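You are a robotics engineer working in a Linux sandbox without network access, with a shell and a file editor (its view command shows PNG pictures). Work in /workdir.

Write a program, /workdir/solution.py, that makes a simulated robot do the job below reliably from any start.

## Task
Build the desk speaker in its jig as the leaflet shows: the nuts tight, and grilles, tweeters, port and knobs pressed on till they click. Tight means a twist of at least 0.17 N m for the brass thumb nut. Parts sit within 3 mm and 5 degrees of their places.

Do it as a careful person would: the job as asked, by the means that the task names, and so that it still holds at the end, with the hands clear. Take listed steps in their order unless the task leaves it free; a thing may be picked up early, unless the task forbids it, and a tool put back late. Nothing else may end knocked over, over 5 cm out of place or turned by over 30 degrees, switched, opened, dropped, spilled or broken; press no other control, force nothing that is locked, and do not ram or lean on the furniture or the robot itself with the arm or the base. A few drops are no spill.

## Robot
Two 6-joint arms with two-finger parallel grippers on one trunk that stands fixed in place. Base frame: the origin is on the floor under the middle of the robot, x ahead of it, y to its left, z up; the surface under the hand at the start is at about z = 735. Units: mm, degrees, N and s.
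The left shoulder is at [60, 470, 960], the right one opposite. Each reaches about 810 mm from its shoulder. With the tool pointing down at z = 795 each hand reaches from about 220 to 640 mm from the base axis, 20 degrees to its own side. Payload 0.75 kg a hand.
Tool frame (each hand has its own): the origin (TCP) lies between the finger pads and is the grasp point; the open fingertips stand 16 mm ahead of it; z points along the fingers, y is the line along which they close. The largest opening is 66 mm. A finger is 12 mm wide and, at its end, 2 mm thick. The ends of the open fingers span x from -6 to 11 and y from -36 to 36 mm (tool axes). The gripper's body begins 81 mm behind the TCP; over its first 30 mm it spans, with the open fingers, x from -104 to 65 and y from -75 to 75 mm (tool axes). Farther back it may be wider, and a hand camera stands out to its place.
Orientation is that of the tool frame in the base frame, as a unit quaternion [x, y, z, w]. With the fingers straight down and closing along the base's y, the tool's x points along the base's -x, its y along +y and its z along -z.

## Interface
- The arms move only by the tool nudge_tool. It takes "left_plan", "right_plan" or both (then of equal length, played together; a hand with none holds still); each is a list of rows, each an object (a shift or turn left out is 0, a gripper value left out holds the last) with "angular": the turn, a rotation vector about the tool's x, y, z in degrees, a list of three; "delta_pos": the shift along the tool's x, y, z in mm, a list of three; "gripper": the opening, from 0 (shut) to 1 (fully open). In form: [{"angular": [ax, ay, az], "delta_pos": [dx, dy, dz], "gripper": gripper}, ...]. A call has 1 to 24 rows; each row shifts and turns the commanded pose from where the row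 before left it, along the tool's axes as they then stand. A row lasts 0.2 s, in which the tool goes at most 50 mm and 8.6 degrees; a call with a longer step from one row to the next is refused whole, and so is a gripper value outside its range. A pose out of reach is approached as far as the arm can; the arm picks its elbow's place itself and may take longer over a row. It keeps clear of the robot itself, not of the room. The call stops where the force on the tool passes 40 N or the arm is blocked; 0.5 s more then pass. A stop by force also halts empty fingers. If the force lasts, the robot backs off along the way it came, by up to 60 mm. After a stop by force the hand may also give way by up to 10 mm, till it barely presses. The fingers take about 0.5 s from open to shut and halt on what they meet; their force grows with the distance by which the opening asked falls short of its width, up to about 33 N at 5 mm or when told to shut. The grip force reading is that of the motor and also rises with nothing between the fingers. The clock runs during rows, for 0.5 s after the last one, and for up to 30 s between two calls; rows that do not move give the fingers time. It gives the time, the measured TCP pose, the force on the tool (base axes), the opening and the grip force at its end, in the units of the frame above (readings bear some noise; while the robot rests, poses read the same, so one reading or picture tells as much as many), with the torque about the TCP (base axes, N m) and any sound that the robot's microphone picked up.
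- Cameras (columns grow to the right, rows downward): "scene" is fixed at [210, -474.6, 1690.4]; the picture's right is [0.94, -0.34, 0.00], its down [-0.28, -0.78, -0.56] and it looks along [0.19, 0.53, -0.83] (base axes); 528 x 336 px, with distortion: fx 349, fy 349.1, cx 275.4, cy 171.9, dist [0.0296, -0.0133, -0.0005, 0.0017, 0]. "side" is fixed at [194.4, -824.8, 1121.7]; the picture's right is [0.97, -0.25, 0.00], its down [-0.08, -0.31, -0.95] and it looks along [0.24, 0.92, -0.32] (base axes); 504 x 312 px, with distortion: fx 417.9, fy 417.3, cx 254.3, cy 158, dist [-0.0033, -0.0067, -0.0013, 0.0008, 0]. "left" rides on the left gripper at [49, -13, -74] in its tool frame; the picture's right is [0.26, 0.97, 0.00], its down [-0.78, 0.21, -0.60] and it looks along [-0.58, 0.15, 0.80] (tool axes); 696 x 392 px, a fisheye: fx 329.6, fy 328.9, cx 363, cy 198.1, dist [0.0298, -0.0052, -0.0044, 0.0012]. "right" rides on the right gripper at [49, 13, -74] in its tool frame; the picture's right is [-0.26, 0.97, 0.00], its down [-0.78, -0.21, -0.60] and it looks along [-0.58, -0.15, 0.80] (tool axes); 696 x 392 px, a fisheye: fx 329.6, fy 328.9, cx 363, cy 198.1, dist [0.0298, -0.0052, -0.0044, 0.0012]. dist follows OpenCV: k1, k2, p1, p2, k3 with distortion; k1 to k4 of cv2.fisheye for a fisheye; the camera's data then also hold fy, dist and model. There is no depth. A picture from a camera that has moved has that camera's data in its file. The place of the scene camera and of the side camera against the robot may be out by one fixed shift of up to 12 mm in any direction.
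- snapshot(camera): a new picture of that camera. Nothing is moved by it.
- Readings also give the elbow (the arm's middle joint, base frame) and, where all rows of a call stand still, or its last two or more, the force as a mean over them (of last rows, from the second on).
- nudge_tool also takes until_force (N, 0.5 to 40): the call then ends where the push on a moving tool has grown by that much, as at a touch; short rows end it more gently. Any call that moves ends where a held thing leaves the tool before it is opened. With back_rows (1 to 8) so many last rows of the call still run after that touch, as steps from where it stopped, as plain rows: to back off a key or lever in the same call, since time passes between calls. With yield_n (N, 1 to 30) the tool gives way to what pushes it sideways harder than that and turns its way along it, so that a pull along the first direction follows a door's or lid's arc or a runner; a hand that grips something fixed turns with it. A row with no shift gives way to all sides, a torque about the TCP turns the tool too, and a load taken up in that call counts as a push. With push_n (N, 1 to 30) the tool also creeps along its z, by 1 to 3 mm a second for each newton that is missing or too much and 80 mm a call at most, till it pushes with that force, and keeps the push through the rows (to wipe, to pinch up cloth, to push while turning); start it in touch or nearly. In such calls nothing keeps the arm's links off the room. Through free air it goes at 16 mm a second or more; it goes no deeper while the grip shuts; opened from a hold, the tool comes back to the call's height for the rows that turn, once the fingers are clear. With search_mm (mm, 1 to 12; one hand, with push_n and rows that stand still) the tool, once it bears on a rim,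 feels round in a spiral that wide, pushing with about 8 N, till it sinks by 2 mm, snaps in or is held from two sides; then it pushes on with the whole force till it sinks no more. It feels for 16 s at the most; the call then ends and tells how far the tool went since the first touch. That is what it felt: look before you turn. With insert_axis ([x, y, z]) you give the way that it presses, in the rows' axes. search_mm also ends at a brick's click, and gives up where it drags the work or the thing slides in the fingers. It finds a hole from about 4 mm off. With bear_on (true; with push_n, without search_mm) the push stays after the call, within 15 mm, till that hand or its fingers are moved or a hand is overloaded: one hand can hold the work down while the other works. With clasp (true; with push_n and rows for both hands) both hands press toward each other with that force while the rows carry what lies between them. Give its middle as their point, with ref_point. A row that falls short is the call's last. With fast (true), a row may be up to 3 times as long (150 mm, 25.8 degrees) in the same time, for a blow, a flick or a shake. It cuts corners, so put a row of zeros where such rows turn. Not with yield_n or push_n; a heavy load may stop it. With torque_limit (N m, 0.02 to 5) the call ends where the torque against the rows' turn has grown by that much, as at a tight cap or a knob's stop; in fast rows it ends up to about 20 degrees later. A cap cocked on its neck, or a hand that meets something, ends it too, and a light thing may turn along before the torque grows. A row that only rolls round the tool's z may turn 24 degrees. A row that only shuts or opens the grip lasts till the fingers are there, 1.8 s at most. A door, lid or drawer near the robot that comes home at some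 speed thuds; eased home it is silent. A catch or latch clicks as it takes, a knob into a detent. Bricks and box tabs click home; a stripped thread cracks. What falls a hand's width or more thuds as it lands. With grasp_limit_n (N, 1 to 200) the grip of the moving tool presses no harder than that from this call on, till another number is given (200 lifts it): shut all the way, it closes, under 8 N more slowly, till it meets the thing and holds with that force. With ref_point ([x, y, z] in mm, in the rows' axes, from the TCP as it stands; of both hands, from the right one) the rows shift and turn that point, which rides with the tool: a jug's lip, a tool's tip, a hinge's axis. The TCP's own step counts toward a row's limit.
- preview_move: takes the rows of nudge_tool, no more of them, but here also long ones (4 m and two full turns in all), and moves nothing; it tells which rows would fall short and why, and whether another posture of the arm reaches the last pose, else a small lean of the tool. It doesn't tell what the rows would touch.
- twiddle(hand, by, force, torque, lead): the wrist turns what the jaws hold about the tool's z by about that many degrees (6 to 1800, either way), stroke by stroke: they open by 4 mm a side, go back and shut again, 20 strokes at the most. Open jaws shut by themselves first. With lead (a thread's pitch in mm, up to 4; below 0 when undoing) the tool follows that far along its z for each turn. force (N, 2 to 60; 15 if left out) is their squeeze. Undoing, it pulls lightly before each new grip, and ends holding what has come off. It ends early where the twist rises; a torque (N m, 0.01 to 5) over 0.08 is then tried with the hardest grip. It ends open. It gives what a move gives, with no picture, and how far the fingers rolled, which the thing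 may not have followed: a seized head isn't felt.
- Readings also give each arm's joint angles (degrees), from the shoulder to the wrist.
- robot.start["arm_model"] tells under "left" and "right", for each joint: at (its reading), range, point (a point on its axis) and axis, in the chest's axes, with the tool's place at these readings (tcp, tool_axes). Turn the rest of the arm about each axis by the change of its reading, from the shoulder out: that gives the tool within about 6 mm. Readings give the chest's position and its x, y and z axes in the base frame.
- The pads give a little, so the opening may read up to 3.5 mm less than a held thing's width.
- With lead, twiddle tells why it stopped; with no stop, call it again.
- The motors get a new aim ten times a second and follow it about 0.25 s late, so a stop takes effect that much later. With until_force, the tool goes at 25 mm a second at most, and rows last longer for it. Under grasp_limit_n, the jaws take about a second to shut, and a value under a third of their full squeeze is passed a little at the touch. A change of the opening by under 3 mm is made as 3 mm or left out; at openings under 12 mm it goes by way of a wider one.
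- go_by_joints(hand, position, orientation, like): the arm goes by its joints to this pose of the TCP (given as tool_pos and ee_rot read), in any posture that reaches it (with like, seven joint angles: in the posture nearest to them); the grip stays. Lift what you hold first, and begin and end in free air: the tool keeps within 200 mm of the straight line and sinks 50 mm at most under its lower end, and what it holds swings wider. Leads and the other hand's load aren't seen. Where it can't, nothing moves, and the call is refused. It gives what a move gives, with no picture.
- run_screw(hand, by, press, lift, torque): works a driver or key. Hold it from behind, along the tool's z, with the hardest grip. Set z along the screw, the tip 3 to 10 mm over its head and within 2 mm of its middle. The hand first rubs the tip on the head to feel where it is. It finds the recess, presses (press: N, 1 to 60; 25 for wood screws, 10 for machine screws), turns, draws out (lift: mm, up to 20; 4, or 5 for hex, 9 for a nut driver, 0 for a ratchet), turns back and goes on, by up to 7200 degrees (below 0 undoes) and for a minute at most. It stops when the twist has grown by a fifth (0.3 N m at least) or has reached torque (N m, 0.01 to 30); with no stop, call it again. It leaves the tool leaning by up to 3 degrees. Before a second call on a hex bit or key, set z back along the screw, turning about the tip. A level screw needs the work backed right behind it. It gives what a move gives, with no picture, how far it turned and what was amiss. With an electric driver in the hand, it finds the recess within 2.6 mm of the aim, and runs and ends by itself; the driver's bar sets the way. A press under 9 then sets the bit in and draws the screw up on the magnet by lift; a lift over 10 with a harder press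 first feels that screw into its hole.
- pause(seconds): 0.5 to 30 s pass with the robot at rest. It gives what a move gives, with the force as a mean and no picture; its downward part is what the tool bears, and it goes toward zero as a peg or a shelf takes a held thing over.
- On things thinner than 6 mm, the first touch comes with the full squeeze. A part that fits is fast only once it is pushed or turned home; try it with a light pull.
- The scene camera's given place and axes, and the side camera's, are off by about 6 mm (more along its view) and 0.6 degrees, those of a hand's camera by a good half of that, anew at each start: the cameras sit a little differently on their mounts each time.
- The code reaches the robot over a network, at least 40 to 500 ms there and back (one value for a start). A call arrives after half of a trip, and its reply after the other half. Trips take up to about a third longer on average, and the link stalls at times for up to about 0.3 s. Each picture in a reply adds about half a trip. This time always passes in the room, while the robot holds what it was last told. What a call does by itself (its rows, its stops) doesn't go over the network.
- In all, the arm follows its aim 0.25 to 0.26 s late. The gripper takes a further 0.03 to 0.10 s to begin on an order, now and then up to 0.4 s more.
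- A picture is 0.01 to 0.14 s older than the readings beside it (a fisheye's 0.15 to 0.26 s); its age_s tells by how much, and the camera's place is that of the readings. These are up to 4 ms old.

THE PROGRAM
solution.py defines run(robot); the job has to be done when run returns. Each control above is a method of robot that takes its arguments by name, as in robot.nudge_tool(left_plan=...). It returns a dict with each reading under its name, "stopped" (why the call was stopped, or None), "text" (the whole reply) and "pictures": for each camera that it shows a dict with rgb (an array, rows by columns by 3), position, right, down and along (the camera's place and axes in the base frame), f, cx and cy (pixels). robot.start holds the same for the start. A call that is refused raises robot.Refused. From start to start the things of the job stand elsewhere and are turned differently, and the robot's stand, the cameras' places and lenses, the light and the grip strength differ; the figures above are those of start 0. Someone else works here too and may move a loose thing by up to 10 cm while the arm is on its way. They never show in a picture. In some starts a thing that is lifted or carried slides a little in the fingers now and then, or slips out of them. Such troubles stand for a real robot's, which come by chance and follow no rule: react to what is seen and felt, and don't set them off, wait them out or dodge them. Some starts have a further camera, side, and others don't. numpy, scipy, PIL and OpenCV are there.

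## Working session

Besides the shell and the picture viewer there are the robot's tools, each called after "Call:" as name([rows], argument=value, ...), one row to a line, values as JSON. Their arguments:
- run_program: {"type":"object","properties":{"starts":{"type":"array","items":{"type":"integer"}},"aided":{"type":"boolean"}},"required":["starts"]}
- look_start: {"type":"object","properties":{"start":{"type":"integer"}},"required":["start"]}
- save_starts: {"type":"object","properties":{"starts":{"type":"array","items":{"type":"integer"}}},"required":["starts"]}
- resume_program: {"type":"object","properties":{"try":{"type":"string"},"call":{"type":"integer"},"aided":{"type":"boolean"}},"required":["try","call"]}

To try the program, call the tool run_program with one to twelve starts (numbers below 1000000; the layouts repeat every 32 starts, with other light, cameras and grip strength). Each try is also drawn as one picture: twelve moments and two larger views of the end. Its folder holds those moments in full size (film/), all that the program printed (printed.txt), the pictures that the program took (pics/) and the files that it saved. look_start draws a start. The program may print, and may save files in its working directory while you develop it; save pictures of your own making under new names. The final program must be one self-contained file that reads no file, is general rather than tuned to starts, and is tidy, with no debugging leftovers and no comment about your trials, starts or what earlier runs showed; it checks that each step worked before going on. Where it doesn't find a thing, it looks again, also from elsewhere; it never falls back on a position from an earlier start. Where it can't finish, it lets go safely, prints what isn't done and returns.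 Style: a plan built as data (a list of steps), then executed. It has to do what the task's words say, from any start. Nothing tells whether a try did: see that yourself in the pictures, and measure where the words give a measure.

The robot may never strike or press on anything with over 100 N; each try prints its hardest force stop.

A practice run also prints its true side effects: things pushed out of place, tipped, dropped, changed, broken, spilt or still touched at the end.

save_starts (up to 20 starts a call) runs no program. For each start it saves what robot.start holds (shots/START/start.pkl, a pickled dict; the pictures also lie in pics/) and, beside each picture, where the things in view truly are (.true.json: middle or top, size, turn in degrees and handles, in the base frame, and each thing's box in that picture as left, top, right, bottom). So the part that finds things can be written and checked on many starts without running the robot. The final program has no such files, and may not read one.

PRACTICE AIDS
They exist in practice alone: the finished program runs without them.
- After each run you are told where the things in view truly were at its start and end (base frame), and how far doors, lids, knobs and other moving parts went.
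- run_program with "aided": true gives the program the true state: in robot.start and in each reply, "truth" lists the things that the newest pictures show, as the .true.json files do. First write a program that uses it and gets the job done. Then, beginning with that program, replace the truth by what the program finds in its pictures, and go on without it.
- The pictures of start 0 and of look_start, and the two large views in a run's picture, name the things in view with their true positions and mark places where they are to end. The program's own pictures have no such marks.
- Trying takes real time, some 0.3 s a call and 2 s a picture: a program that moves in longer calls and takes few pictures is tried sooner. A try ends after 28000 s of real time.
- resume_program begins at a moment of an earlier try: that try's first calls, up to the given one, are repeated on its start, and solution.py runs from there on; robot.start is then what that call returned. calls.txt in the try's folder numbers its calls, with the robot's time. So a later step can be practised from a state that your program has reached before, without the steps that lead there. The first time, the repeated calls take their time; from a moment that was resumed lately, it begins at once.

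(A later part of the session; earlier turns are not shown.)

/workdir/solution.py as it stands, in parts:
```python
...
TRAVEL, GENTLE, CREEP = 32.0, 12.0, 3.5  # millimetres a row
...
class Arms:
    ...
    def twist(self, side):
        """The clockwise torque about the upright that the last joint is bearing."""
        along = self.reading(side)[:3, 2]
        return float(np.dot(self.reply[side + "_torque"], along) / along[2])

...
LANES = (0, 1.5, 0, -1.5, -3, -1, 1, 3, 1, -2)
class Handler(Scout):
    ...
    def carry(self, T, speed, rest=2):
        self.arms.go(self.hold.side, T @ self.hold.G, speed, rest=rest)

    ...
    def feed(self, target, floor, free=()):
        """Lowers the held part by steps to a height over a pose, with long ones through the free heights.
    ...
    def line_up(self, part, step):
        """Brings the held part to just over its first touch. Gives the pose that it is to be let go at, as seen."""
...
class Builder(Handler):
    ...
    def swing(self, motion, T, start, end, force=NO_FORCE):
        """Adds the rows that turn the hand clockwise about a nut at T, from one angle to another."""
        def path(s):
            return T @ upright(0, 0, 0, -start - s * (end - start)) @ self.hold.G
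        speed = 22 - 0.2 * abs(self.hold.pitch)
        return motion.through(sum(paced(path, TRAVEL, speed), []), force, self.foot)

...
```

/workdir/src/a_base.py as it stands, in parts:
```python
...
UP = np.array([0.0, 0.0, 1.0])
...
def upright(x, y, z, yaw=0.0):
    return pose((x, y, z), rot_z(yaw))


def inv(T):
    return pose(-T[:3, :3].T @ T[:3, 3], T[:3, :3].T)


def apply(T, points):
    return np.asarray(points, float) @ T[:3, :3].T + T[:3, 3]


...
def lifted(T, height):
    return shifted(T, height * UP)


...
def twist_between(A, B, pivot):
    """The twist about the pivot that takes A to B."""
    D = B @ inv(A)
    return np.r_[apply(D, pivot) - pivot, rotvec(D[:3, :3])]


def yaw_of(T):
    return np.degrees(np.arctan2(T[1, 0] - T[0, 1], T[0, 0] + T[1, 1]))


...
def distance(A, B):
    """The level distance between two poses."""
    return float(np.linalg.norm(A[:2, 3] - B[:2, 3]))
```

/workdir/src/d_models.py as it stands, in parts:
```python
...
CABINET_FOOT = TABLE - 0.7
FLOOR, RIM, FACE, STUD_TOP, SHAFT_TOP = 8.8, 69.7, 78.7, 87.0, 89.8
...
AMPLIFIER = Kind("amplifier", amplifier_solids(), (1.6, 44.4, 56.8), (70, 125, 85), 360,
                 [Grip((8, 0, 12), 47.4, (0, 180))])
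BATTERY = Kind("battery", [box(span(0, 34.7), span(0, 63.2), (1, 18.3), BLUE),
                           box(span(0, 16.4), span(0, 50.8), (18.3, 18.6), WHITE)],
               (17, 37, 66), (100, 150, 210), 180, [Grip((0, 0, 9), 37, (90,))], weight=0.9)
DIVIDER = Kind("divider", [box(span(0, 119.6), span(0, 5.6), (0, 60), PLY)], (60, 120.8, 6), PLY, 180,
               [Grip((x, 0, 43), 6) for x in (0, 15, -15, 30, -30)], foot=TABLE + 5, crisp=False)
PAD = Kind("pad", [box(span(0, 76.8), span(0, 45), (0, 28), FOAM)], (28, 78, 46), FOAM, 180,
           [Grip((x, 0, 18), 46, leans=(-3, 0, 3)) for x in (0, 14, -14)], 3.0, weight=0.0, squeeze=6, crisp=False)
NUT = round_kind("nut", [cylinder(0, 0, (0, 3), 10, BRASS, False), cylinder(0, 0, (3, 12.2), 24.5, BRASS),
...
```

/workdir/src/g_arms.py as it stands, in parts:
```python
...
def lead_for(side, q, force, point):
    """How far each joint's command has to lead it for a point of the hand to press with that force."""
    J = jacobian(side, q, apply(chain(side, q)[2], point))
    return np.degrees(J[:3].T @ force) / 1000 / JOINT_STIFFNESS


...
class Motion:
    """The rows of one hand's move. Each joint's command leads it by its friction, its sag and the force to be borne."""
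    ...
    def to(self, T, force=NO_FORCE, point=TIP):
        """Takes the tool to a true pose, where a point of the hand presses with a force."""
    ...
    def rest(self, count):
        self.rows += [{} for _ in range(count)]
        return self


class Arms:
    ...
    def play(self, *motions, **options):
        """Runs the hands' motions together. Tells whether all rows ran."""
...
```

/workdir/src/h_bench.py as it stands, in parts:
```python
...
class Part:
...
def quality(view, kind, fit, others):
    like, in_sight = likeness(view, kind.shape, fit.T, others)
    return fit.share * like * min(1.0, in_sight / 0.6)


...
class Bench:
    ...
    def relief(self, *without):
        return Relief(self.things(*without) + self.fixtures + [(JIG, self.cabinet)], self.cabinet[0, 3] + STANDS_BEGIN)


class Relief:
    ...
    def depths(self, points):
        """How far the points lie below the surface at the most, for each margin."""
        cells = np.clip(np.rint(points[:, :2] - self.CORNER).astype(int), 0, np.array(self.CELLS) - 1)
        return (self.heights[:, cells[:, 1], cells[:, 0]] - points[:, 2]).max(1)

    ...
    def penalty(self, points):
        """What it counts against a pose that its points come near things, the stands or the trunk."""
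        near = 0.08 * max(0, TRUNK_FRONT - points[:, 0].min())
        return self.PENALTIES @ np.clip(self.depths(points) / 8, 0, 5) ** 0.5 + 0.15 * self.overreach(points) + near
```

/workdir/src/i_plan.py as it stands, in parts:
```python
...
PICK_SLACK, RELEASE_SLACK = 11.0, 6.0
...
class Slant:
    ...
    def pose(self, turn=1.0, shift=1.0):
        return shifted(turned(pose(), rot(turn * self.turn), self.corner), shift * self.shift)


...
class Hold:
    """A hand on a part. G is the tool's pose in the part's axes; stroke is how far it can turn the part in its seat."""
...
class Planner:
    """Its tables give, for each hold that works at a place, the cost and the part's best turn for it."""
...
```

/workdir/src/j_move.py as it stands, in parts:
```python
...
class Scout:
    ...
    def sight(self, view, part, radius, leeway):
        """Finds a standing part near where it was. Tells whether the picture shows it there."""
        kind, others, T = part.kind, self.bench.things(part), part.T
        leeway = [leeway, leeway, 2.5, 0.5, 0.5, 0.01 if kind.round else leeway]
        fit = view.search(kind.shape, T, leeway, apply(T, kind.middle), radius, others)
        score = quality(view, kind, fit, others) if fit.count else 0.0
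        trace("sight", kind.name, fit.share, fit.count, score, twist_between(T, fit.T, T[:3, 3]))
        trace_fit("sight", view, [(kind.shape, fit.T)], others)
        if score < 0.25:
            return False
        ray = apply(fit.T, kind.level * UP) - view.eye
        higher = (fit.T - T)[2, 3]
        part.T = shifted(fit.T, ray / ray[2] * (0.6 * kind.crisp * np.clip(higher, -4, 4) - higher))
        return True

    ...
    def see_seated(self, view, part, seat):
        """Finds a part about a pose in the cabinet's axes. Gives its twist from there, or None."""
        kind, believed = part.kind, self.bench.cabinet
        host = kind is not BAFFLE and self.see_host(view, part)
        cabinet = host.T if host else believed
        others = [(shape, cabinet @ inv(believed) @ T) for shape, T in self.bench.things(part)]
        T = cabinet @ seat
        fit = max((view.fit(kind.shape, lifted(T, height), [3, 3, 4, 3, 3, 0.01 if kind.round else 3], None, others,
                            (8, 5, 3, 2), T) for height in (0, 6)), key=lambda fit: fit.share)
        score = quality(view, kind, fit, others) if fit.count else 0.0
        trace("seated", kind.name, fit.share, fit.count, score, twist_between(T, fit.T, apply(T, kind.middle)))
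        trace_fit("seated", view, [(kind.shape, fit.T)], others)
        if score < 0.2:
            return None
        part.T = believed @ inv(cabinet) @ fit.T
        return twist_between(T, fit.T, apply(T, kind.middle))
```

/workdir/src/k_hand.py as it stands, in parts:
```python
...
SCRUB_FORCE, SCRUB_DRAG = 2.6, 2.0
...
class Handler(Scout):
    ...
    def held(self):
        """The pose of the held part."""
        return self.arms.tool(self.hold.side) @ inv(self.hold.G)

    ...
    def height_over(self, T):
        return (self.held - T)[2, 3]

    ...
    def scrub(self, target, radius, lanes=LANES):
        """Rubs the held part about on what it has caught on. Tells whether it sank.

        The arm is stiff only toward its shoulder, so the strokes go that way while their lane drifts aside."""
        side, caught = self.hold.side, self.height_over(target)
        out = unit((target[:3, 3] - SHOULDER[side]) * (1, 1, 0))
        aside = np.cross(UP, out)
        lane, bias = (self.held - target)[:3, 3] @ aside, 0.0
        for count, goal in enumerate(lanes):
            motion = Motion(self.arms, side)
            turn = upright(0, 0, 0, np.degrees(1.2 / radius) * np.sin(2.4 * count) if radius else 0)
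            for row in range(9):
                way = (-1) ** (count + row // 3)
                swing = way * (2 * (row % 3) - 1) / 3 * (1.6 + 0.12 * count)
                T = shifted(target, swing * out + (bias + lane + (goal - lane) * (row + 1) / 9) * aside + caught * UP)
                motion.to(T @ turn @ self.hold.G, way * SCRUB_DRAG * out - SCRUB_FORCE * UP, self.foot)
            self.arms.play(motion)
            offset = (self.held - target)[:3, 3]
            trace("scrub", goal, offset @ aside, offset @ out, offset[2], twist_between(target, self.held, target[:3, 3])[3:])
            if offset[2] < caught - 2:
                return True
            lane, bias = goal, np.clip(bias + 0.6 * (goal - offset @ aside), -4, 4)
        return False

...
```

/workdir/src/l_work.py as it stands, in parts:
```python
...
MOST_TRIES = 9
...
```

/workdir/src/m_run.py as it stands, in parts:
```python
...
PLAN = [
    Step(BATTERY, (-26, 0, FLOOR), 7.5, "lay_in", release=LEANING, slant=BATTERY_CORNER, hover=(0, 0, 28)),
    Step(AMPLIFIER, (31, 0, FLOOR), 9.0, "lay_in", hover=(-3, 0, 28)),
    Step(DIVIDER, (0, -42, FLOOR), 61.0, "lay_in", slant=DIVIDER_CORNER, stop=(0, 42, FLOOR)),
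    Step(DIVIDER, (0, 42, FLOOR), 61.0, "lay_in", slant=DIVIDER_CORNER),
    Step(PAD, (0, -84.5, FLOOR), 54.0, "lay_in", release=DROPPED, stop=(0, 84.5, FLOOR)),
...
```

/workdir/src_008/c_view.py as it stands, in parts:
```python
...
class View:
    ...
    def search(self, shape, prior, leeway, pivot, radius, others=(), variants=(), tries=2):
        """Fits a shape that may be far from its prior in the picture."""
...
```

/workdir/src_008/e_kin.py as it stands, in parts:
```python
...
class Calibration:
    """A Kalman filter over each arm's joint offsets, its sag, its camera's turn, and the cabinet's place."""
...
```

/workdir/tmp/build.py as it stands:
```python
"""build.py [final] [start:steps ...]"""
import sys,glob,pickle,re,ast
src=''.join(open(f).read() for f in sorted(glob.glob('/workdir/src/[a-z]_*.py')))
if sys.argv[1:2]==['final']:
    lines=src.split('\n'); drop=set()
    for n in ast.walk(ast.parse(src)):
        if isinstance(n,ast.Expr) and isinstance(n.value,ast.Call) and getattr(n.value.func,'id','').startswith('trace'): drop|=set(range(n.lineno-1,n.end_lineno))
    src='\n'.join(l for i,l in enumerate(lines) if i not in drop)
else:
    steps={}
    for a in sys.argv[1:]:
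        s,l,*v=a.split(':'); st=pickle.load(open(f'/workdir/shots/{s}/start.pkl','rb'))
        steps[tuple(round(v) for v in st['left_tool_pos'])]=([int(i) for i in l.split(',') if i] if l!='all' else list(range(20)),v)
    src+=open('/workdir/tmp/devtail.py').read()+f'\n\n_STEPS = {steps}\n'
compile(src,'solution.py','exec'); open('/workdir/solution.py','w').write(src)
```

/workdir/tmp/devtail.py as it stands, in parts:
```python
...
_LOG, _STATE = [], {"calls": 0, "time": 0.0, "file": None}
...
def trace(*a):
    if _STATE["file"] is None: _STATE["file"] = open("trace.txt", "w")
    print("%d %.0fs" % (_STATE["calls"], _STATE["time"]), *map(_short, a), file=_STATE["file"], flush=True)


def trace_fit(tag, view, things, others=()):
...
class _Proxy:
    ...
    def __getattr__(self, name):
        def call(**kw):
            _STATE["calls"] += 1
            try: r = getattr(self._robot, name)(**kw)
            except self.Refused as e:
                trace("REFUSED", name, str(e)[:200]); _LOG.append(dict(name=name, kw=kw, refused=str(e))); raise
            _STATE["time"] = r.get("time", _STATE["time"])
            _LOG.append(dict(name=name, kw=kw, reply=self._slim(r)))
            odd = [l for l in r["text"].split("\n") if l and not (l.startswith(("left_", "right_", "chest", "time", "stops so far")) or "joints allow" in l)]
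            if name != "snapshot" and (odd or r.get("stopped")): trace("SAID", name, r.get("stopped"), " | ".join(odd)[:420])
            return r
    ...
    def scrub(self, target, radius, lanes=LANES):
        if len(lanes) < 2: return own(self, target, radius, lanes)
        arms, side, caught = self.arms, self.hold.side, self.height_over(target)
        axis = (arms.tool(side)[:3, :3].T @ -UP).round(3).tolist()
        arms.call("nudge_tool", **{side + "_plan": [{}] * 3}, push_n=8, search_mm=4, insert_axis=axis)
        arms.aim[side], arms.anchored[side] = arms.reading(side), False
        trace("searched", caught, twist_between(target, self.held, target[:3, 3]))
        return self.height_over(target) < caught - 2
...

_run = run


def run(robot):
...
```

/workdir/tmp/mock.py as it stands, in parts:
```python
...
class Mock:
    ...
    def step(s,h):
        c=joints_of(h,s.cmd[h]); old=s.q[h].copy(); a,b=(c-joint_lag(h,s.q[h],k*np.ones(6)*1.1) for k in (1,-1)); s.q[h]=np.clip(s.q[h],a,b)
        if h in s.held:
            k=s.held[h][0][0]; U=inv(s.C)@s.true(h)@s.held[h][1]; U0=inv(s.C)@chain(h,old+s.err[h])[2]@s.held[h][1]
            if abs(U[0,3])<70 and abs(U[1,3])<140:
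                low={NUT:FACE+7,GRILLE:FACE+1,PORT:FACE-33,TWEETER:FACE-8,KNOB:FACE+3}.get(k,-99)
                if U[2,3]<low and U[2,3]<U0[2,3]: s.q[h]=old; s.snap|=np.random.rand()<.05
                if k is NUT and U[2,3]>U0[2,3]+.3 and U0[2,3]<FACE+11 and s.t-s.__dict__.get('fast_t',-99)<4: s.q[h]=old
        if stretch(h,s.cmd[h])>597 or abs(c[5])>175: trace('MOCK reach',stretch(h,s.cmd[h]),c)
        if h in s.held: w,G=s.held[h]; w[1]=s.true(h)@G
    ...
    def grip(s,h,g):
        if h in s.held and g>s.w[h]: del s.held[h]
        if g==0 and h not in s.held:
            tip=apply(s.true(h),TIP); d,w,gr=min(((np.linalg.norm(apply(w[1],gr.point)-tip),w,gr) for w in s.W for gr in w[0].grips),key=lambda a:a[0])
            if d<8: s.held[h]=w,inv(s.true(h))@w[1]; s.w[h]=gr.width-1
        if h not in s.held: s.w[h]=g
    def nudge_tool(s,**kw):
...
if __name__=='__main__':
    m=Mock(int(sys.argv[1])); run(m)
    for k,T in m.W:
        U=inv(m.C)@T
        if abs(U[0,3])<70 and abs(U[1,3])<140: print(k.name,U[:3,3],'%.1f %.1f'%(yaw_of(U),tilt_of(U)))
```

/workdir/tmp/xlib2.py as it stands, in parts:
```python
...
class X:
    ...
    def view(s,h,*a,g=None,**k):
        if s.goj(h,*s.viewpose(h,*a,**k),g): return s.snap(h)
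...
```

```bash
grep -c . /tmp/mock/trace.txt; grep "LEG\|LOST\|TROUBLE\|CHECK\|lacking\|MOCK" /tmp/mock/trace.txt | cut -c1-170 | head -70; tail -3 /tmp/mock/trace.txt
```

```text
2204
18 36s lacking []
18 36s LEG battery 2.48 lay_in left 0 0 [319.2 265.7 735.0] 19.96 [454.3 129.8 743.1] -89.95
42 79s CHECK battery [2.08 -0.78 3.80 -0.17 11.8 0.03]
42 79s TROUBLE battery it sits askew
42 79s LEG battery 3.30 lay_in left 0 0 [454.5 129.0 747.1] -89.92 [454.3 129.8 743.1] -89.95
66 117s CHECK battery [2.11 -0.72 3.72 -0.28 11.8 0.01]
66 117s TROUBLE battery it sits askew
66 117s LEG battery 3.31 lay_in left 0 0 [454.5 129.0 747.0] -89.94 [454.3 129.8 743.1] -89.95
90 155s CHECK battery [1.98 -0.72 3.66 -0.23 11.8 0.01]
90 155s TROUBLE battery it sits askew
90 155s LEG battery 3.31 lay_in left 0 0 [454.4 129.0 747.0] -89.93 [454.3 129.8 743.1] -89.95
114 192s CHECK battery [2.14 -0.72 3.78 -0.28 11.8 -0.01]
114 192s TROUBLE battery it sits askew
114 192s LEG battery 3.30 lay_in left 0 0 [454.5 129.0 747.1] -89.96 [454.3 129.8 743.1] -89.95
138 230s CHECK battery [2.11 -0.72 3.63 -0.29 11.7 0.02]
138 230s TROUBLE battery it sits askew
138 230s LEG battery 3.32 lay_in left 0 0 [454.5 129.0 746.9] -89.93 [454.3 129.8 743.1] -89.95
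161 265s CHECK battery [2.09 -0.76 3.73 -0.23 11.8 -0.02]
161 265s TROUBLE battery it sits askew
161 265s LEG battery 3.31 lay_in left 0 0 [454.5 129.0 747.0] -89.96 [454.3 129.8 743.1] -89.95
185 303s CHECK battery [2.05 -0.76 3.74 -0.30 11.9 0.03]
185 303s TROUBLE battery it sits askew
185 303s LEG battery 3.30 lay_in left 0 0 [454.4 129.0 747.0] -89.92 [454.3 129.8 743.1] -89.95
209 341s CHECK battery [2.04 -0.71 3.70 -0.24 11.8 -0.00]
209 341s TROUBLE battery it sits askew
209 341s LEG battery 3.31 lay_in left 0 0 [454.4 129.0 747.0] -89.94 [454.3 129.8 743.1] -89.95
232 377s CHECK battery [2.17 -0.77 3.76 -0.26 11.9 -0.01]
232 377s TROUBLE battery it sits askew
232 377s LEG amplifier 3.43 lay_in left 16 0 [321.6 64.3 735.0] 9.97 [511.3 129.8 743.1] 0.05
253 414s CHECK amplifier [0.44 -0.53 -0.32 -0.08 -0.22 0.01]
253 414s LEG divider 0.68 lay_in left 0 0 [548.2 385.5 740.0] -89.93 [480.3 87.8 743.1] 0.05
283 467s CHECK divider [0.37 -0.71 -0.10 -0.08 0.12 0.00]
283 467s LEG divider 0.65 lay_in left 0 0 [592.2 385.5 740.0] -89.93 [480.3 171.8 743.1] 0.05
312 519s CHECK divider [0.65 -0.52 -0.46 0.33 -0.14 -0.05]
312 519s LEG pad 16.50 lay_in left 8 0 [540.9 490.9 735.0] 8.74 [480.4 45.3 743.1] -0.16
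340 566s CHECK pad [0.21 -0.01 6.03 -0.02 0.09 0.04]
340 566s TROUBLE pad it sits askew
340 566s LEG pad 16.38 lay_in left 8 0 [545.3 579.0 735.0] 12.01 [480.4 45.3 743.1] -0.16
370 618s CHECK pad None
370 618s LOST pad it is not in its seat
412 686s LEG pad 37.37 lay_in left 8 0 [480.6 45.3 749.1] -0.12 [480.2 214.3 743.1] 179.84
440 737s CHECK pad [0.50 -0.69 5.97 -0.05 -0.08 -0.04]
440 737s TROUBLE pad it sits askew
440 737s LEG pad 25.24 lay_in left 0 0 [480.7 213.6 749.1] 0.00 [480.2 214.3 743.1] 0.05
467 783s CHECK pad [0.40 -0.00 5.77 -0.28 0.05 -0.00]
467 783s TROUBLE pad it sits askew
467 783s LEG pad 24.47 lay_in left 0 0 [480.6 214.2 748.9] 0.05 [480.2 214.3 743.1] 0.05
491 820s CHECK pad [0.48 0.15 5.82 0.07 0.03 0.01]
491 820s TROUBLE pad it sits askew
491 820s LEG pad 24.82 lay_in left 0 0 [480.7 214.5 748.9] 0.06 [480.2 214.3 743.1] 0.05
515 856s CHECK pad [0.38 0.13 5.72 -0.06 0.00 0.01]
515 856s TROUBLE pad it sits askew
515 856s LEG pad 24.84 lay_in left 0 0 [480.6 214.4 748.8] 0.05 [480.2 214.3 743.1] 0.05
539 893s CHECK pad [0.26 0.01 5.69 0.01 0.13 -0.00]
539 893s TROUBLE pad it sits askew
539 893s LEG pad 25.00 lay_in left 0 0 [480.5 214.3 748.8] 0.05 [480.2 214.3 743.1] 0.05
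563 930s CHECK pad [0.40 0.07 5.72 -0.19 -0.01 -0.02]
563 930s TROUBLE pad it sits askew
563 930s LEG pad 24.66 lay_in left 0 0 [480.6 214.3 748.8] 0.03 [480.2 214.3 743.1] 0.05
587 967s CHECK pad [0.32 0.02 5.81 -0.11 0.15 0.02]
587 967s TROUBLE pad it sits askew
587 967s LEG pad 24.61 lay_in left 0 0 [480.5 214.3 748.9] 0.07 [480.2 214.3 743.1] 0.05
611 1004s CHECK pad [0.49 0.14 5.95 0.15 -0.00 0.02]
611 1004s TROUBLE pad it sits askew
611 1004s LEG pad 24.69 lay_in left 0 0 [480.7 214.5 749.0] 0.07 [480.2 214.3 743.1] 0.05
635 1041s CHECK pad [0.42 0.25 5.72 -0.10 0.06 -0.03]
635 1041s TROUBLE pad it sits askew
635 1041s LEG baffle 6.41 lay_in left 0 0 [410.3 458.0 755.0] -89.98 [480.3 129.8 804.0] -89.95
665 1098s CHECK baffle None
665 1098s LOST baffle it is not in its seat
2790 4715s feed -3.50 [0.17 0.36 -2.52 0.10 -0.03 -0.02]
2791 4717s TROUBLE tweeter the cabinet does not show
2791 4717s LEG tweeter 5.99 click_in right 40 0 [494.0 -271.4 735.0] 89.99 [518.4 51.8 802.5] 75.05
```

```bash
kill -- -$(cat /tmp/bash_jobs.1000/96e61dd9aa96/pid); awk '/LEG baffle/{c++} c==1' /tmp/mock/trace.txt | cut -c1-170 | head -40; ls /tmp/mock | grep o066
```

```text
635 1041s LEG baffle 6.41 lay_in left 0 0 [410.3 458.0 755.0] -89.98 [480.3 129.8 804.0] -89.95
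639 1048s sight baffle 1.00 378 1.00 [-0.25 0.06 -0.23 -0.03 0.08 -0.01]
641 1053s down [0.02 0.44 -0.40]
642 1054s shut 31.50 0 [0.02 0.44 -0.40]
647 1062s held baffle 1.00 172 [-0.06 -0.32 0.09 0.06 -0.00 -0.01] 1.00 [-0.06 -0.32 0.09 0.06 -0.00 -0.01]
647 1062s host 0.94 206 [-0.09 0.19 -0.04 -0.09 0.02 -0.03]
647 1062s line up [-44.3 0.47 -7.16 0.05 0.60 0.02]
649 1065s held baffle 1.00 172 [0.00 -0.00 0.00 -0.00 -0.00 -0.00] 1.00 [0.00 -0.00 -0.00 -0.00 -0.00 -0.00]
649 1065s host 0.00 0 [0.00 -0.00 0.00 0.00 0.00 0.00]
649 1065s line up [-2.21 0.15 -2.66 0.02 0.52 0.10]
650 1066s feed 24.18 [2.50 -0.49 28.4 -0.15 -0.65 -0.11]
651 1069s scrub 0 -0.85 4.54 29.83 [-0.59 -0.43 -0.36]
652 1071s scrub 1.50 1.33 -6.06 24.85 [0.48 0.97 0.85]
653 1073s feed 20.35 [2.09 -0.32 22.9 -0.05 -0.51 -0.12]
654 1076s scrub 0 -0.70 4.67 24.41 [-0.61 -0.47 -0.35]
655 1078s scrub 1.50 1.32 -6.01 19.32 [0.46 0.96 0.87]
656 1080s feed 14.82 [2.15 -0.28 17.4 -0.06 -0.52 -0.09]
657 1083s scrub 0 -0.74 4.63 18.83 [-0.57 -0.43 -0.36]
658 1085s scrub 1.50 1.36 -6.24 13.86 [0.47 0.98 0.90]
659 1087s feed 9.36 [2.17 -0.35 11.8 -0.03 -0.49 -0.10]
660 1090s scrub 0 -0.77 4.57 13.27 [-0.55 -0.42 -0.37]
661 1092s scrub 1.50 1.30 -6.38 8.24 [0.50 0.97 0.88]
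662 1094s feed 3.74 [2.17 -0.47 6.17 -0.03 -0.49 -0.12]
665 1098s seated baffle 0.21 76 0.18 [-2.52 2.70 -3.95 0.03 0.29 -1.19]
665 1098s CHECK baffle None
665 1098s LOST baffle it is not in its seat
668 1103s places []
668 1103s look for baffle [480.3 129.8 804.0] False [480.6 214.5 748.8]
671 1106s places []
671 1106s look for baffle [480.3 129.8 804.0] False [480.6 214.5 748.8]
674 1110s places []
674 1110s look for baffle [530.3 129.8 734.3] False [480.6 214.5 748.8]
677 1114s places []
677 1114s look for baffle [330.3 129.8 734.3] False [480.6 214.5 748.8]
680 1119s places []
680 1119s look for baffle [530.3 349.8 734.3] False [480.6 214.5 748.8]
684 1127s places []
684 1127s look for baffle [530.3 -90.2 734.3] False [480.6 214.5 748.8]
687 1131s places []
687 1131s look for baffle [330.3 -90.2 734.3] False [480.6 214.5 748.8]
o0665_seated.jpg
o0668_stray.jpg
```

View /tmp/mock/o0665_seated.jpg

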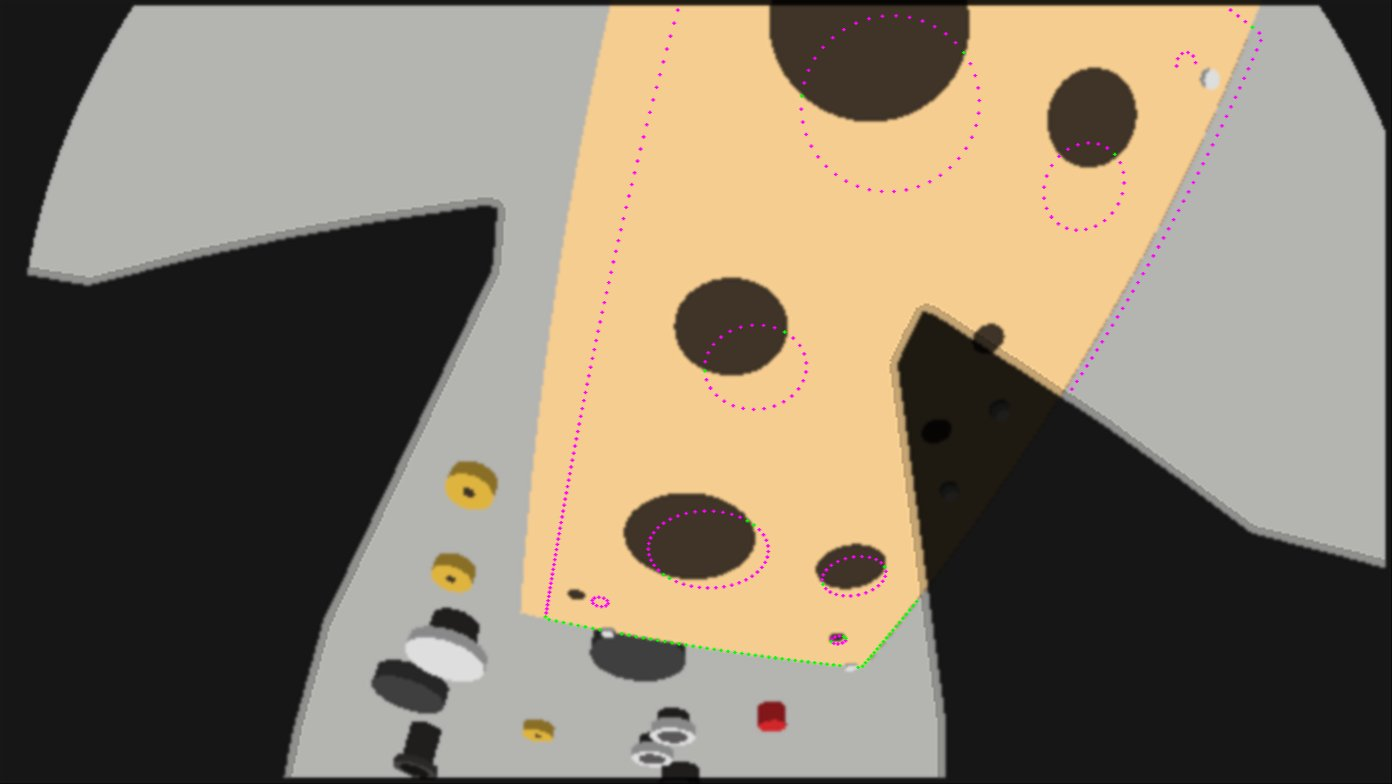

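```bash
cd /workdir && python - <<'EOF'
s=open('src/k_hand.py').read()
s=s.replace('''        side, caught = self.hold.side, self.height_over(target)
        out =''','''        side, caught = self.hold.side, self.height_over(target)
        self.arms.play(Motion(self.arms, side).to(lifted(target, caught) @ self.hold.G, -SCRUB_FORCE * UP, self.foot).rest(2))
        trace("lean", twist_between(target, self.held, target[:3, 3]))
        if self.height_over(target) < caught - 2:
            return True
        out =''')
open('src/k_hand.py','w').write(s)
s=open('src/j_move.py').read()
old=s[s.index("        fit = max((view.fit(kind.shape, lifted(T, height)"):s.index('''        score = quality(view, kind, fit, others) if fit.count else 0.0
        trace("seated"''')]
s=s.replace(old,'''        leeway, middle = [3, 3, 4, 3, 3, 0.01 if kind.round else 3], apply(T, kind.middle)
        fit = view.fit(kind.shape, T, leeway, middle, others, (8, 5, 3, 2))
        if fit.share < 0.6:
            wider = view.search(kind.shape, T, 2 * np.array(leeway), middle, 30, others)
            fit = wider if wider.share > fit.share + 0.1 else fit
''')
s=s.replace("twist_between(T, fit.T, apply(T, kind.middle)))\n        trace_fit(\"seated\"","twist_between(T, fit.T, middle))\n        trace_fit(\"seated\"").replace("return twist_between(T, fit.T, apply(T, kind.middle))","return twist_between(T, fit.T, middle)")
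open('src/j_move.py','w').write(s)
s=open('tmp/mock.py').read()
s=s.replace("old=s.q[h].copy(); a,b=","old=s.q[h].copy()\n        if h in s.held: k=s.held[h][0][0]; c=c-lead_for(h,s.q[h],k.weight*UP,apply(s.held[h][1],k.middle))\n        a,b=")
s=s.replace("        if h in s.held and g>s.w[h]: del s.held[h]\n","""        if h in s.held and g>s.w[h]:
            w=s.held.pop(h)[0]; U=inv(s.C)@w[1]; w[1]=upright(*w[1][:2,3],w[0].foot,yaw_of(w[1]))
            for st in PLAN:
                if st.kind is w[0] and distance(st.seat,U)<6: w[1][2,3]=CABINET_FOOT+st.seat[2,3]
""")
s=s.replace("    m=Mock(int(sys.argv[1])); run(m)","    m=Mock(int(sys.argv[1]))\n    if sys.argv[2:]: PLAN=[PLAN[int(i)] for i in sys.argv[2].split(',')]\n    MOST_TRIES=4; run(m)")
open('tmp/mock.py','w').write(s)
EOF
python tmp/build.py && time timeout 550 python tmp/mock.py 0 0,2,3,4,6,7,11,13,15,16,18; grep -c . /tmp/mock/trace.txt; grep "LEG\|LOST\|TROUBLE\|CHECK\|lacking\|MOCK" /tmp/mock/trace.txt | cut -c1-170 | head -70
```

```text
the nut could not be fitted
robot 1038 s, real 136 s, 577 calls
battery [-25.99  -0.03   8.8 ] 0.0 0.0
divider [  0.28 -42.56   8.8 ] -0.0 0.0
divider [ 0.55 41.41  8.8 ] -0.0 0.0
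pad [  0.23 -84.69   8.8 ] 0.0 0.0
baffle [-0.08 -0.59 69.7 ] 0.1 0.0
driver [-17.82  77.33  57.7 ] -80.9 0.0
grille [-17.53  77.16  78.7 ] -138.9 0.0
tweeter [38.45 77.15 68.2 ] -22.0 0.0
port [-25.32  -1.22  43.3 ] 45.2 0.0
knob [39.52 15.33 79.7 ] -14.9 0.0
508
18 36s lacking []
18 36s LEG battery 2.48 lay_in left 0 0 [319.2 265.7 735.0] 19.96 [454.3 129.8 743.1] -89.95
41 78s CHECK battery [0.01 -0.07 -0.11 -0.09 0.07 0.00]
41 78s LEG divider 0.68 lay_in left 0 0 [548.2 385.5 740.0] -89.93 [480.3 87.8 743.1] 0.05
71 129s CHECK divider [0.36 -0.56 -0.26 -0.00 -0.02 -0.01]
71 129s LEG divider 0.60 lay_in left 0 0 [592.2 385.5 740.0] -89.93 [480.3 171.8 743.1] 0.05
99 178s CHECK divider [1.39 -2.81 -0.98 -4.35 -0.93 -0.12]
99 178s LEG pad 15.91 lay_in left 8 0 [540.9 490.9 735.0] 8.74 [480.4 45.3 743.1] -0.16
126 224s CHECK pad [0.21 -0.20 0.03 -0.07 0.02 0.01]
126 224s LEG baffle 6.41 lay_in left 0 0 [410.3 458.0 755.0] -89.98 [480.3 129.8 804.0] -89.95
152 267s CHECK baffle [-0.17 -0.49 -0.11 -0.04 0.05 0.04]
152 267s LEG nut 4.00 screw_on left 0 240 [355.2 -8.84 735.0] -15.00 [430.2 249.8 813.0] 90.05
210 379s TROUBLE nut its thread does not catch
210 379s LEG nut 4.01 screw_on left 0 240 [355.2 -9.17 734.9] -15.00 [430.2 249.8 813.0] 90.05
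268 488s TROUBLE nut its thread does not catch
268 488s LEG nut 3.67 screw_on left 0 240 [355.4 -9.23 735.0] -15.00 [430.2 249.8 813.0] 90.05
326 597s TROUBLE nut its thread does not catch
326 597s LEG nut 3.67 screw_on left 0 240 [355.7 -9.27 734.9] -15.00 [430.2 249.8 813.0] 90.05
384 708s TROUBLE nut its thread does not catch
384 708s LEG driver 4.60 lay_in left 32 0 [342.0 -150.8 735.0] -75.00 [462.2 207.8 792.0] -89.95
408 746s CHECK driver [0.30 -0.63 -0.19 0.04 0.02 -0.00]
408 746s LEG grille 5.27 set_down right 0 0 [458.5 -125.2 735.0] 45.00 [290.3 -20.0 735.0] 60.00
425 776s LEG grille 0.27 click_in left 0 0 [290.5 -19.8 735.0] -60.00 [462.2 207.8 813.0] -29.95
448 815s CHECK grille [0.47 -0.23 -0.18 0.11 -0.19 0.00]
448 815s LEG port 5.59 set_down right 0 0 [303.7 -345.6 735.0] 30.00 [290.3 0.00 735.0] 60.00
465 844s LEG port 0.00 click_in left 0 0 [290.6 0.39 735.0] -60.01 [454.3 129.8 777.6] -44.95
490 887s CHECK port [0.65 -0.59 0.06 -0.02 0.10 0.00]
490 887s LEG tweeter 5.02 set_down right 0 0 [500.7 -223.2 735.0] 45.00 [315.3 -20.0 735.0] 60.00
507 916s LEG tweeter 0.00 click_in left 0 0 [315.3 -19.5 735.0] -59.99 [518.2 207.8 802.5] -29.95
533 961s CHECK tweeter [0.68 -0.33 -0.14 0.03 0.12 -0.00]
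533 961s LEG knob 6.12 set_down right 0 0 [567.0 -193.1 735.0] 105.00 [290.3 -40.0 735.0] 60.00
550 991s LEG knob 0.33 click_in left 0 0 [290.5 -39.7 735.0] -60.01 [519.3 145.8 814.0] -29.95
575 1034s CHECK knob [0.80 -0.18 -0.53 -0.01 0.08 0.00]
real	2m16.836s
user	3m18.085s
sys	0m8.923s
```

```bash
cd /workdir && awk '/LEG nut/{c++} c==1' /tmp/mock/trace.txt | cut -c1-150 | head -22; cat > tmp/p1.py <<'EOF'
from dev import *
cal=Calibration(); cal.x[24:]=480,130,0
b=Bench(cal); C=b.cabinet
for k,p in ((DIVIDER,(0,-42,FLOOR)),(DIVIDER,(0,42,FLOOR)),(BATTERY,(-26,0,FLOOR)),(AMPLIFIER,(31,0,FLOOR))): b.parts.append(Part(k,C@pose(p)))
part=Part(PAD,upright(540,490,735,10)); b.parts.append(part)
P=Planner(b,part)
for st in PLAN[4:6]:
  for turn in [(0,p,l) for p in (0,8,16) for l in (-3,0,3)]:
    h=Hold('left',PAD.grips[0],turn); T=C@st.release
    print(turn,P.relief.depths(apply(T@h.G,P.points[RELEASE_SLACK])),P.relief.penalty(apply(T@h.G,P.points[RELEASE_SLACK])))
EOF
cd tmp; python p1.py
```

```text
152 267s LEG nut 4.00 screw_on left 0 240 [355.2 -8.84 735.0] -15.00 [430.2 249.8 813.0] 90.05
154 271s sight nut 0.99 96 0.97 [0.08 -0.42 -0.17 -0.07 0.06 -0.00]
156 274s sight nut 0.99 95 0.98 [-0.06 0.09 0.07 -0.00 -0.02 -0.00]
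157 276s down [-0.18 -0.37 -1.04]
158 277s shut 23.50 0 [-0.18 -0.37 -1.04]
162 285s held nut 1.00 63 [0.03 0.35 -0.06 -0.08 -0.00 0.00] 1.00 [0.02 0.35 -0.06 -0.10 -0.01 0.01]
162 285s host 0.91 101 [-0.32 -0.40 -0.15 0.07 -0.00 0.07]
162 285s line up [0.11 -0.17 -15.8 0.02 -0.13 0.14]
164 287s held nut 1.00 63 [-0.00 0.00 0.01 -0.02 -0.01 0.00] 1.00 [-0.01 0.00 0.01 -0.03 -0.00 0.00]
164 287s host 0.92 91 [-0.36 -0.40 -0.18 0.04 -0.07 0.07]
164 287s line up [-0.35 0.03 -0.78 0.01 -0.02 -0.05]
165 289s feed 10.58 [0.40 -0.13 11.3 -0.06 -0.06 0.04]
166 290s feed 6.83 [0.36 -0.04 7.56 -0.05 -0.07 0.03]
167 292s feed 3.06 [0.59 -0.16 7.15 -0.07 -0.11 0.03]
168 293s lean [0.14 0.04 7.13 -0.01 -0.01 0.02]
169 296s scrub 0 0.11 0.10 7.13 [-0.01 -0.01 0.02]
170 299s SAID nudge_tool None snap
170 299s first stroke 240 [-0.28 -0.09 7.14 -0.29 -0.04 127.3] 0.02
171 301s pulled 6.26
174 307s held nut 1.00 63 [-0.00 0.00 0.00 -0.01 -0.01 0.00] 1.00 [-0.00 0.00 0.00 -0.01 -0.00 0.00]
174 307s host 0.92 90 [-0.37 -0.34 -0.19 -0.12 -0.10 0.07]
174 307s line up [0.01 -0.12 -7.62 -0.18 -0.09 -0.05]
(0, 0, -3) [ 8.23 12.16 20.03 31.82] 26.876919240784538
(0, 0, 0) [ 6.14 10.16 18.21 30.28] 23.68332319677436
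(0, 0, 3) [ 0.03  4.13 12.33 28.74] 5.731375644072487
(0, 8, -3) [ 9.3  13.92 20.64 31.98] 28.449429027889103
(0, 8, 0) [ 7.21 11.08 18.83 30.44] 25.338959834347815
(0, 8, 3) [ 1.25  5.2  13.1  28.9 ] 12.81764373471116
(0, 16, -3) [10.92 14.47 21.57 32.23] 30.369988529434362
(0, 16, 0) [ 8.83 12.47 19.76 30.68] 27.62246376442435
(0, 16, 3) [ 3.09  6.82 14.26 29.15] 17.762809237402212
(0, 0, -3) [ 0.03  4.13 12.33 28.74] 5.731375644072487
(0, 0, 0) [ 6.14 10.16 18.21 30.28] 23.68332319677436
(0, 0, 3) [ 8.23 12.16 20.03 31.82] 26.876919240784538
(0, 8, -3) [ 1.25  5.2  13.1  28.9 ] 12.81764373471116
(0, 8, 0) [ 7.21 11.08 18.83 30.44] 25.338959834347815
(0, 8, 3) [ 9.3  13.92 20.64 31.98] 28.449429027889103
(0, 16, -3) [ 3.09  6.82 14.26 29.15] 17.762809237402212
(0, 16, 0) [ 8.83 12.47 19.76 30.68] 27.62246376442435
(0, 16, 3) [10.92 14.47 21.57 32.23] 30.369988529434362
```

```bash
cd /workdir && sed -i 's/\[Grip((x, 0, 18), 46, leans=(-3, 0, 3)) for x in (0, 14, -14)\]/[Grip((x, 0, 18), 44, leans=(-4, 0, 4)) for x in (0, 14, -14)]/' src/d_models.py && sed -i 's/U\[2,3\]>U0\[2,3\]+.3 and U0\[2,3\]<FACE+11 and s.t-s.__dict__.get(.fast_t.,-99)<4/U[2,3]>FACE+9 and U[2,3]>U0[2,3] and s.t-s.__dict__.get("fast_t",-99)<6/' tmp/mock.py && python tmp/build.py 0:6,7,8:strip && time timeout 550 python tmp/mock.py 0; awk '/LEG nut/{c++} c>=1' /tmp/mock/trace.txt | cut -c1-150 | head -70
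```

```text
the nut could not be fitted
robot 730 s, real 105 s, 347 calls
baffle [-0.14 -0.56 69.7 ] 0.1 0.0
nut [-51.12 119.47  78.7 ] 171.7 0.0
43 79s LEG nut 4.00 screw_on left 0 240 [355.2 -8.84 735.0] -15.00 [430.2 249.8 813.0] 90.05
45 83s sight nut 0.99 96 0.97 [0.08 -0.41 -0.14 -0.05 0.03 -0.00]
47 86s sight nut 0.99 95 0.98 [-0.01 0.07 -0.03 -0.00 -0.03 -0.00]
48 88s down [-0.14 -0.26 -0.98]
49 89s shut 23.50 0 [-0.14 -0.26 -0.98]
53 97s held nut 1.00 63 [0.05 0.31 0.02 -0.09 -0.02 0.00] 1.00 [0.05 0.31 0.03 -0.11 -0.03 0.01]
53 97s host 0.90 100 [-0.42 -0.38 -0.15 0.02 0.00 0.10]
53 97s line up [0.07 -0.22 -15.7 -0.05 -0.15 0.17]
55 99s held nut 1.00 63 [-0.00 0.00 0.01 -0.02 -0.01 0.00] 1.00 [-0.00 0.00 0.01 -0.03 -0.01 0.00]
55 99s host 0.95 94 [-0.50 -0.39 -0.18 -0.02 -0.09 0.11]
55 99s line up [-0.42 0.02 -0.65 0.01 -0.04 0.01]
56 100s feed 10.45 [0.32 -0.15 11.2 -0.07 -0.07 0.04]
57 102s feed 6.69 [0.27 -0.15 7.32 -0.07 -0.07 0.04]
58 104s feed 2.82 [0.27 -0.15 7.32 -0.07 -0.07 0.04]
59 105s lean [0.26 0.29 7.32 0.04 -0.04 -0.00]
60 108s scrub 0 0.21 2.18 7.20 [-0.27 -0.55 -0.01]
61 111s first stroke 240 [-0.66 0.26 7.21 -0.09 0.05 120.0] 0.30
62 113s pulled 0.49
65 119s host 0.75 99 [-0.45 -0.38 -0.12 -0.05 -0.03 0.09]
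65 119s seated nut 0.98 94 0.97 [-0.55 0.18 -7.58 0.02 0.02 -0.00]
66 123s stroke 2.31 0.02 [-0.10 -0.04 1.85 -0.10 0.05 120.0] 22.30 0
68 126s host 0.74 95 [-0.45 -0.39 -0.12 -0.03 -0.04 0.09]
68 126s seated nut 1.00 96 1.00 [-0.54 0.21 -2.34 0.15 -0.13 -0.00]
69 130s stroke 0.67 0.02 [-0.14 -0.02 0.30 -0.10 0.05 120.0] 22.30 0
71 134s host 0.72 91 [-0.47 -0.37 -0.15 0.08 -0.03 0.08]
71 134s seated nut 0.99 95 0.98 [-0.52 0.15 -0.57 -0.11 0.03 0.00]
72 138s stroke 0.27 0.02 [-0.13 -0.13 -0.22 -0.11 0.05 120.0] 22.30 0
74 142s host 0.71 89 [-0.47 -0.37 -0.18 -0.03 -0.07 0.08]
74 142s seated nut 0.99 95 0.98 [-0.53 0.17 -0.19 0.05 -0.02 0.00]
75 146s stroke 0.14 0.30 [-0.04 -0.13 -0.30 -0.11 0.05 120.0] 22.30 0
77 150s host 0.73 91 [-0.46 -0.37 -0.15 0.06 -0.03 0.09]
77 150s seated nut 0.99 95 0.98 [-0.55 0.19 -0.14 -0.07 0.06 -0.00]
79 152s tighten 1.50 0.30 [0.04 0.13 -0.35 0.05 0.07 -0.01] 23.50
80 153s overtighten 4.50 0.10 [0.04 0.13 -0.35 0.05 0.07 -0.01] 23.50
81 154s overtighten 7.50 0.10 [-0.24 -0.04 -0.15 0.02 0.02 -7.49] 23.50
82 155s overtighten 10.50 0.30 [-0.14 -0.04 0.05 0.02 -0.02 -10.5] 23.50
83 156s overtighten 13.50 0.30 [-0.14 -0.04 0.05 0.02 -0.02 -10.5] 23.50
84 157s overtighten 16.50 0.02 [-0.20 0.01 0.17 0.01 -0.01 -16.5] 23.50
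85 158s SAID nudge_tool None snap
85 158s overtighten 19.50 0.02 [-0.20 0.01 0.17 0.01 -0.01 -16.5] 23.50
86 159s overtighten 22.50 0.30 [-0.20 0.01 0.17 0.01 -0.01 -16.5] 23.50
87 161s SAID nudge_tool None snap
87 161s overtighten 25.50 0.10 [-0.20 0.01 0.17 0.01 -0.01 -16.5] 23.50
88 162s overtighten 28.50 0.10 [-0.20 0.01 0.17 0.01 -0.01 -16.5] 23.50
89 163s overtighten 31.50 0.02 [-0.20 0.01 0.17 0.01 -0.01 -16.5] 23.50
90 164s overtighten 34.50 0.30 [-0.20 0.01 0.17 0.01 -0.01 -16.5] 23.50
91 165s overtighten 37.50 0.30 [-0.20 0.01 0.17 0.01 -0.01 -16.5] 23.50
92 166s overtighten 40.50 0.30 [-0.20 0.01 0.17 0.01 -0.01 -16.5] 23.50
93 167s overtighten 43.50 0.10 [-0.02 -0.03 0.22 0.05 -0.05 -43.4] 23.50
96 172s host 0.83 135 [-0.41 -0.29 -0.20 -0.02 -0.01 0.08]
96 172s seated nut 0.99 96 0.98 [-0.75 0.05 0.11 -0.17 0.03 -0.00]
96 172s CHECK nut [-0.75 0.05 0.11 -0.17 0.03 -0.00]
96 172s LEG nut 5.07 screw_on left 16 225 [344.3 -84.1 735.0] -60.00 [530.2 249.8 813.0] 90.05
99 180s sight nut 1.00 99 0.98 [-0.05 -0.45 0.12 -0.01 -0.03 -0.00]
101 183s sight nut 1.00 97 0.99 [0.01 0.08 -0.06 -0.11 -0.09 0.00]
102 185s down [-0.79 -0.18 -1.09]
103 186s shut 23.50 0 [-0.79 -0.18 -1.09]
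108 196s held nut 1.00 64 [0.02 0.24 0.08 0.15 0.05 -0.06] 1.00 [0.04 0.23 0.04 0.23 0.08 -0.10]
108 196s host 0.93 128 [-0.57 -0.16 -0.02 -0.00 -0.06 0.07]
108 196s line up [-0.41 0.02 -16.6 0.10 0.15 0.12]
110 198s held nut 1.00 64 [-0.01 -0.00 0.01 0.06 -0.01 -0.02] 1.00 [-0.01 0.00 0.01 0.09 -0.01 -0.03]
110 198s host 0.97 117 [-0.56 -0.22 -0.04 0.06 -0.05 0.05]
110 198s line up [-0.30 0.14 -1.04 0.15 0.15 -0.03]
111 200s feed 10.84 [0.25 -0.09 11.8 -0.03 -0.09 0.02]
112 202s feed 7.32 [0.32 -0.11 8.34 -0.06 -0.10 0.01]
113 203s feed 3.84 [0.55 -0.24 8.06 -0.10 -0.15 -0.00]
114 205s lean [0.55 -0.24 8.06 -0.10 -0.15 -0.00]
115 207s scrub 0 -2.94 -2.32 6.86 [-0.51 0.74 0.33]
116 211s SAID nudge_tool None snap
116 211s first stroke 225 [-3.34 -1.67 6.86 -0.51 0.74 0.33] 0.02
real	1m45.223s
user	2m28.346s
sys	0m5.651s
```

```bash
cd /workdir && python - <<'EOF'
s=open('tmp/devtail.py').read()
s=s.replace("_run = run\n",'''def _variant_trust():
    def start_thread(self, part, step):
        arms, side, stroke = self.arms, self.hold.side, self.hold.stroke
        target = self.line_up(part, step)
        self.feed(target, 0)
        self.scrub(target, 0, LANES[:4] + (0,))
        height = self.height_over(target)
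        arms.play(self.swing(Motion(arms, side, True), lifted(target, height), 0, stroke, -SCRUB_FORCE * UP).rest(2))
        trace("first stroke", stroke, twist_between(target, self.held, target[:3, 3]), arms.twist(side))
        self.carry(self.held, CREEP)
        return target
    Builder.start_thread = start_thread


def _variant_short():
    global MOST_TRIES
    MOST_TRIES = 4
    _STATE["limit"] = 800


_run = run
''')
s=s.replace('''            _STATE["calls"] += 1
''','''            _STATE["calls"] += 1
            if _STATE["time"] > _STATE.get("limit", 4000): raise RuntimeError("time limit")
''')
open('tmp/devtail.py','w').write(s)
EOF
I=0,1,2,3,4,5,6; C=1,6,11,13,15,16,18
python tmp/build.py 0:$I:short 5:$I:short 16:$I:short 3:$I:short 7:$I:short:shaft 17:$I:short:shaft 9:6,7,10:short 24:6,7,10:short:trust:strip 12:6,8,9:short:trust 23:$C:short 2:$C:short:search 18:$C:short; tail -1 solution.py
```

```text
_STEPS = {(365, 202, 1014): ([0, 1, 2, 3, 4, 5, 6], ['short']), (338, 102, 1002): ([0, 1, 2, 3, 4, 5, 6], ['short']), (351, 14, 963): ([0, 1, 2, 3, 4, 5, 6], ['short']), (349, 48, 1013): ([0, 1, 2, 3, 4, 5, 6], ['short']), (342, 87, 1017): ([0, 1, 2, 3, 4, 5, 6], ['short', 'shaft']), (288, 15, 1042): ([0, 1, 2, 3, 4, 5, 6], ['short', 'shaft']), (342, 241, 1067): ([6, 7, 10], ['short']), (410, 360, 1021): ([6, 7, 10], ['short', 'trust', 'strip']), (351, -1, 963): ([6, 8, 9], ['short', 'trust']), (331, 121, 1024): ([1, 6, 11, 13, 15, 16, 18], ['short']), (278, 77, 1076): ([1, 6, 11, 13, 15, 16, 18], ['short', 'search']), (278, 76, 1073): ([1, 6, 11, 13, 15, 16, 18], ['short'])}
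```

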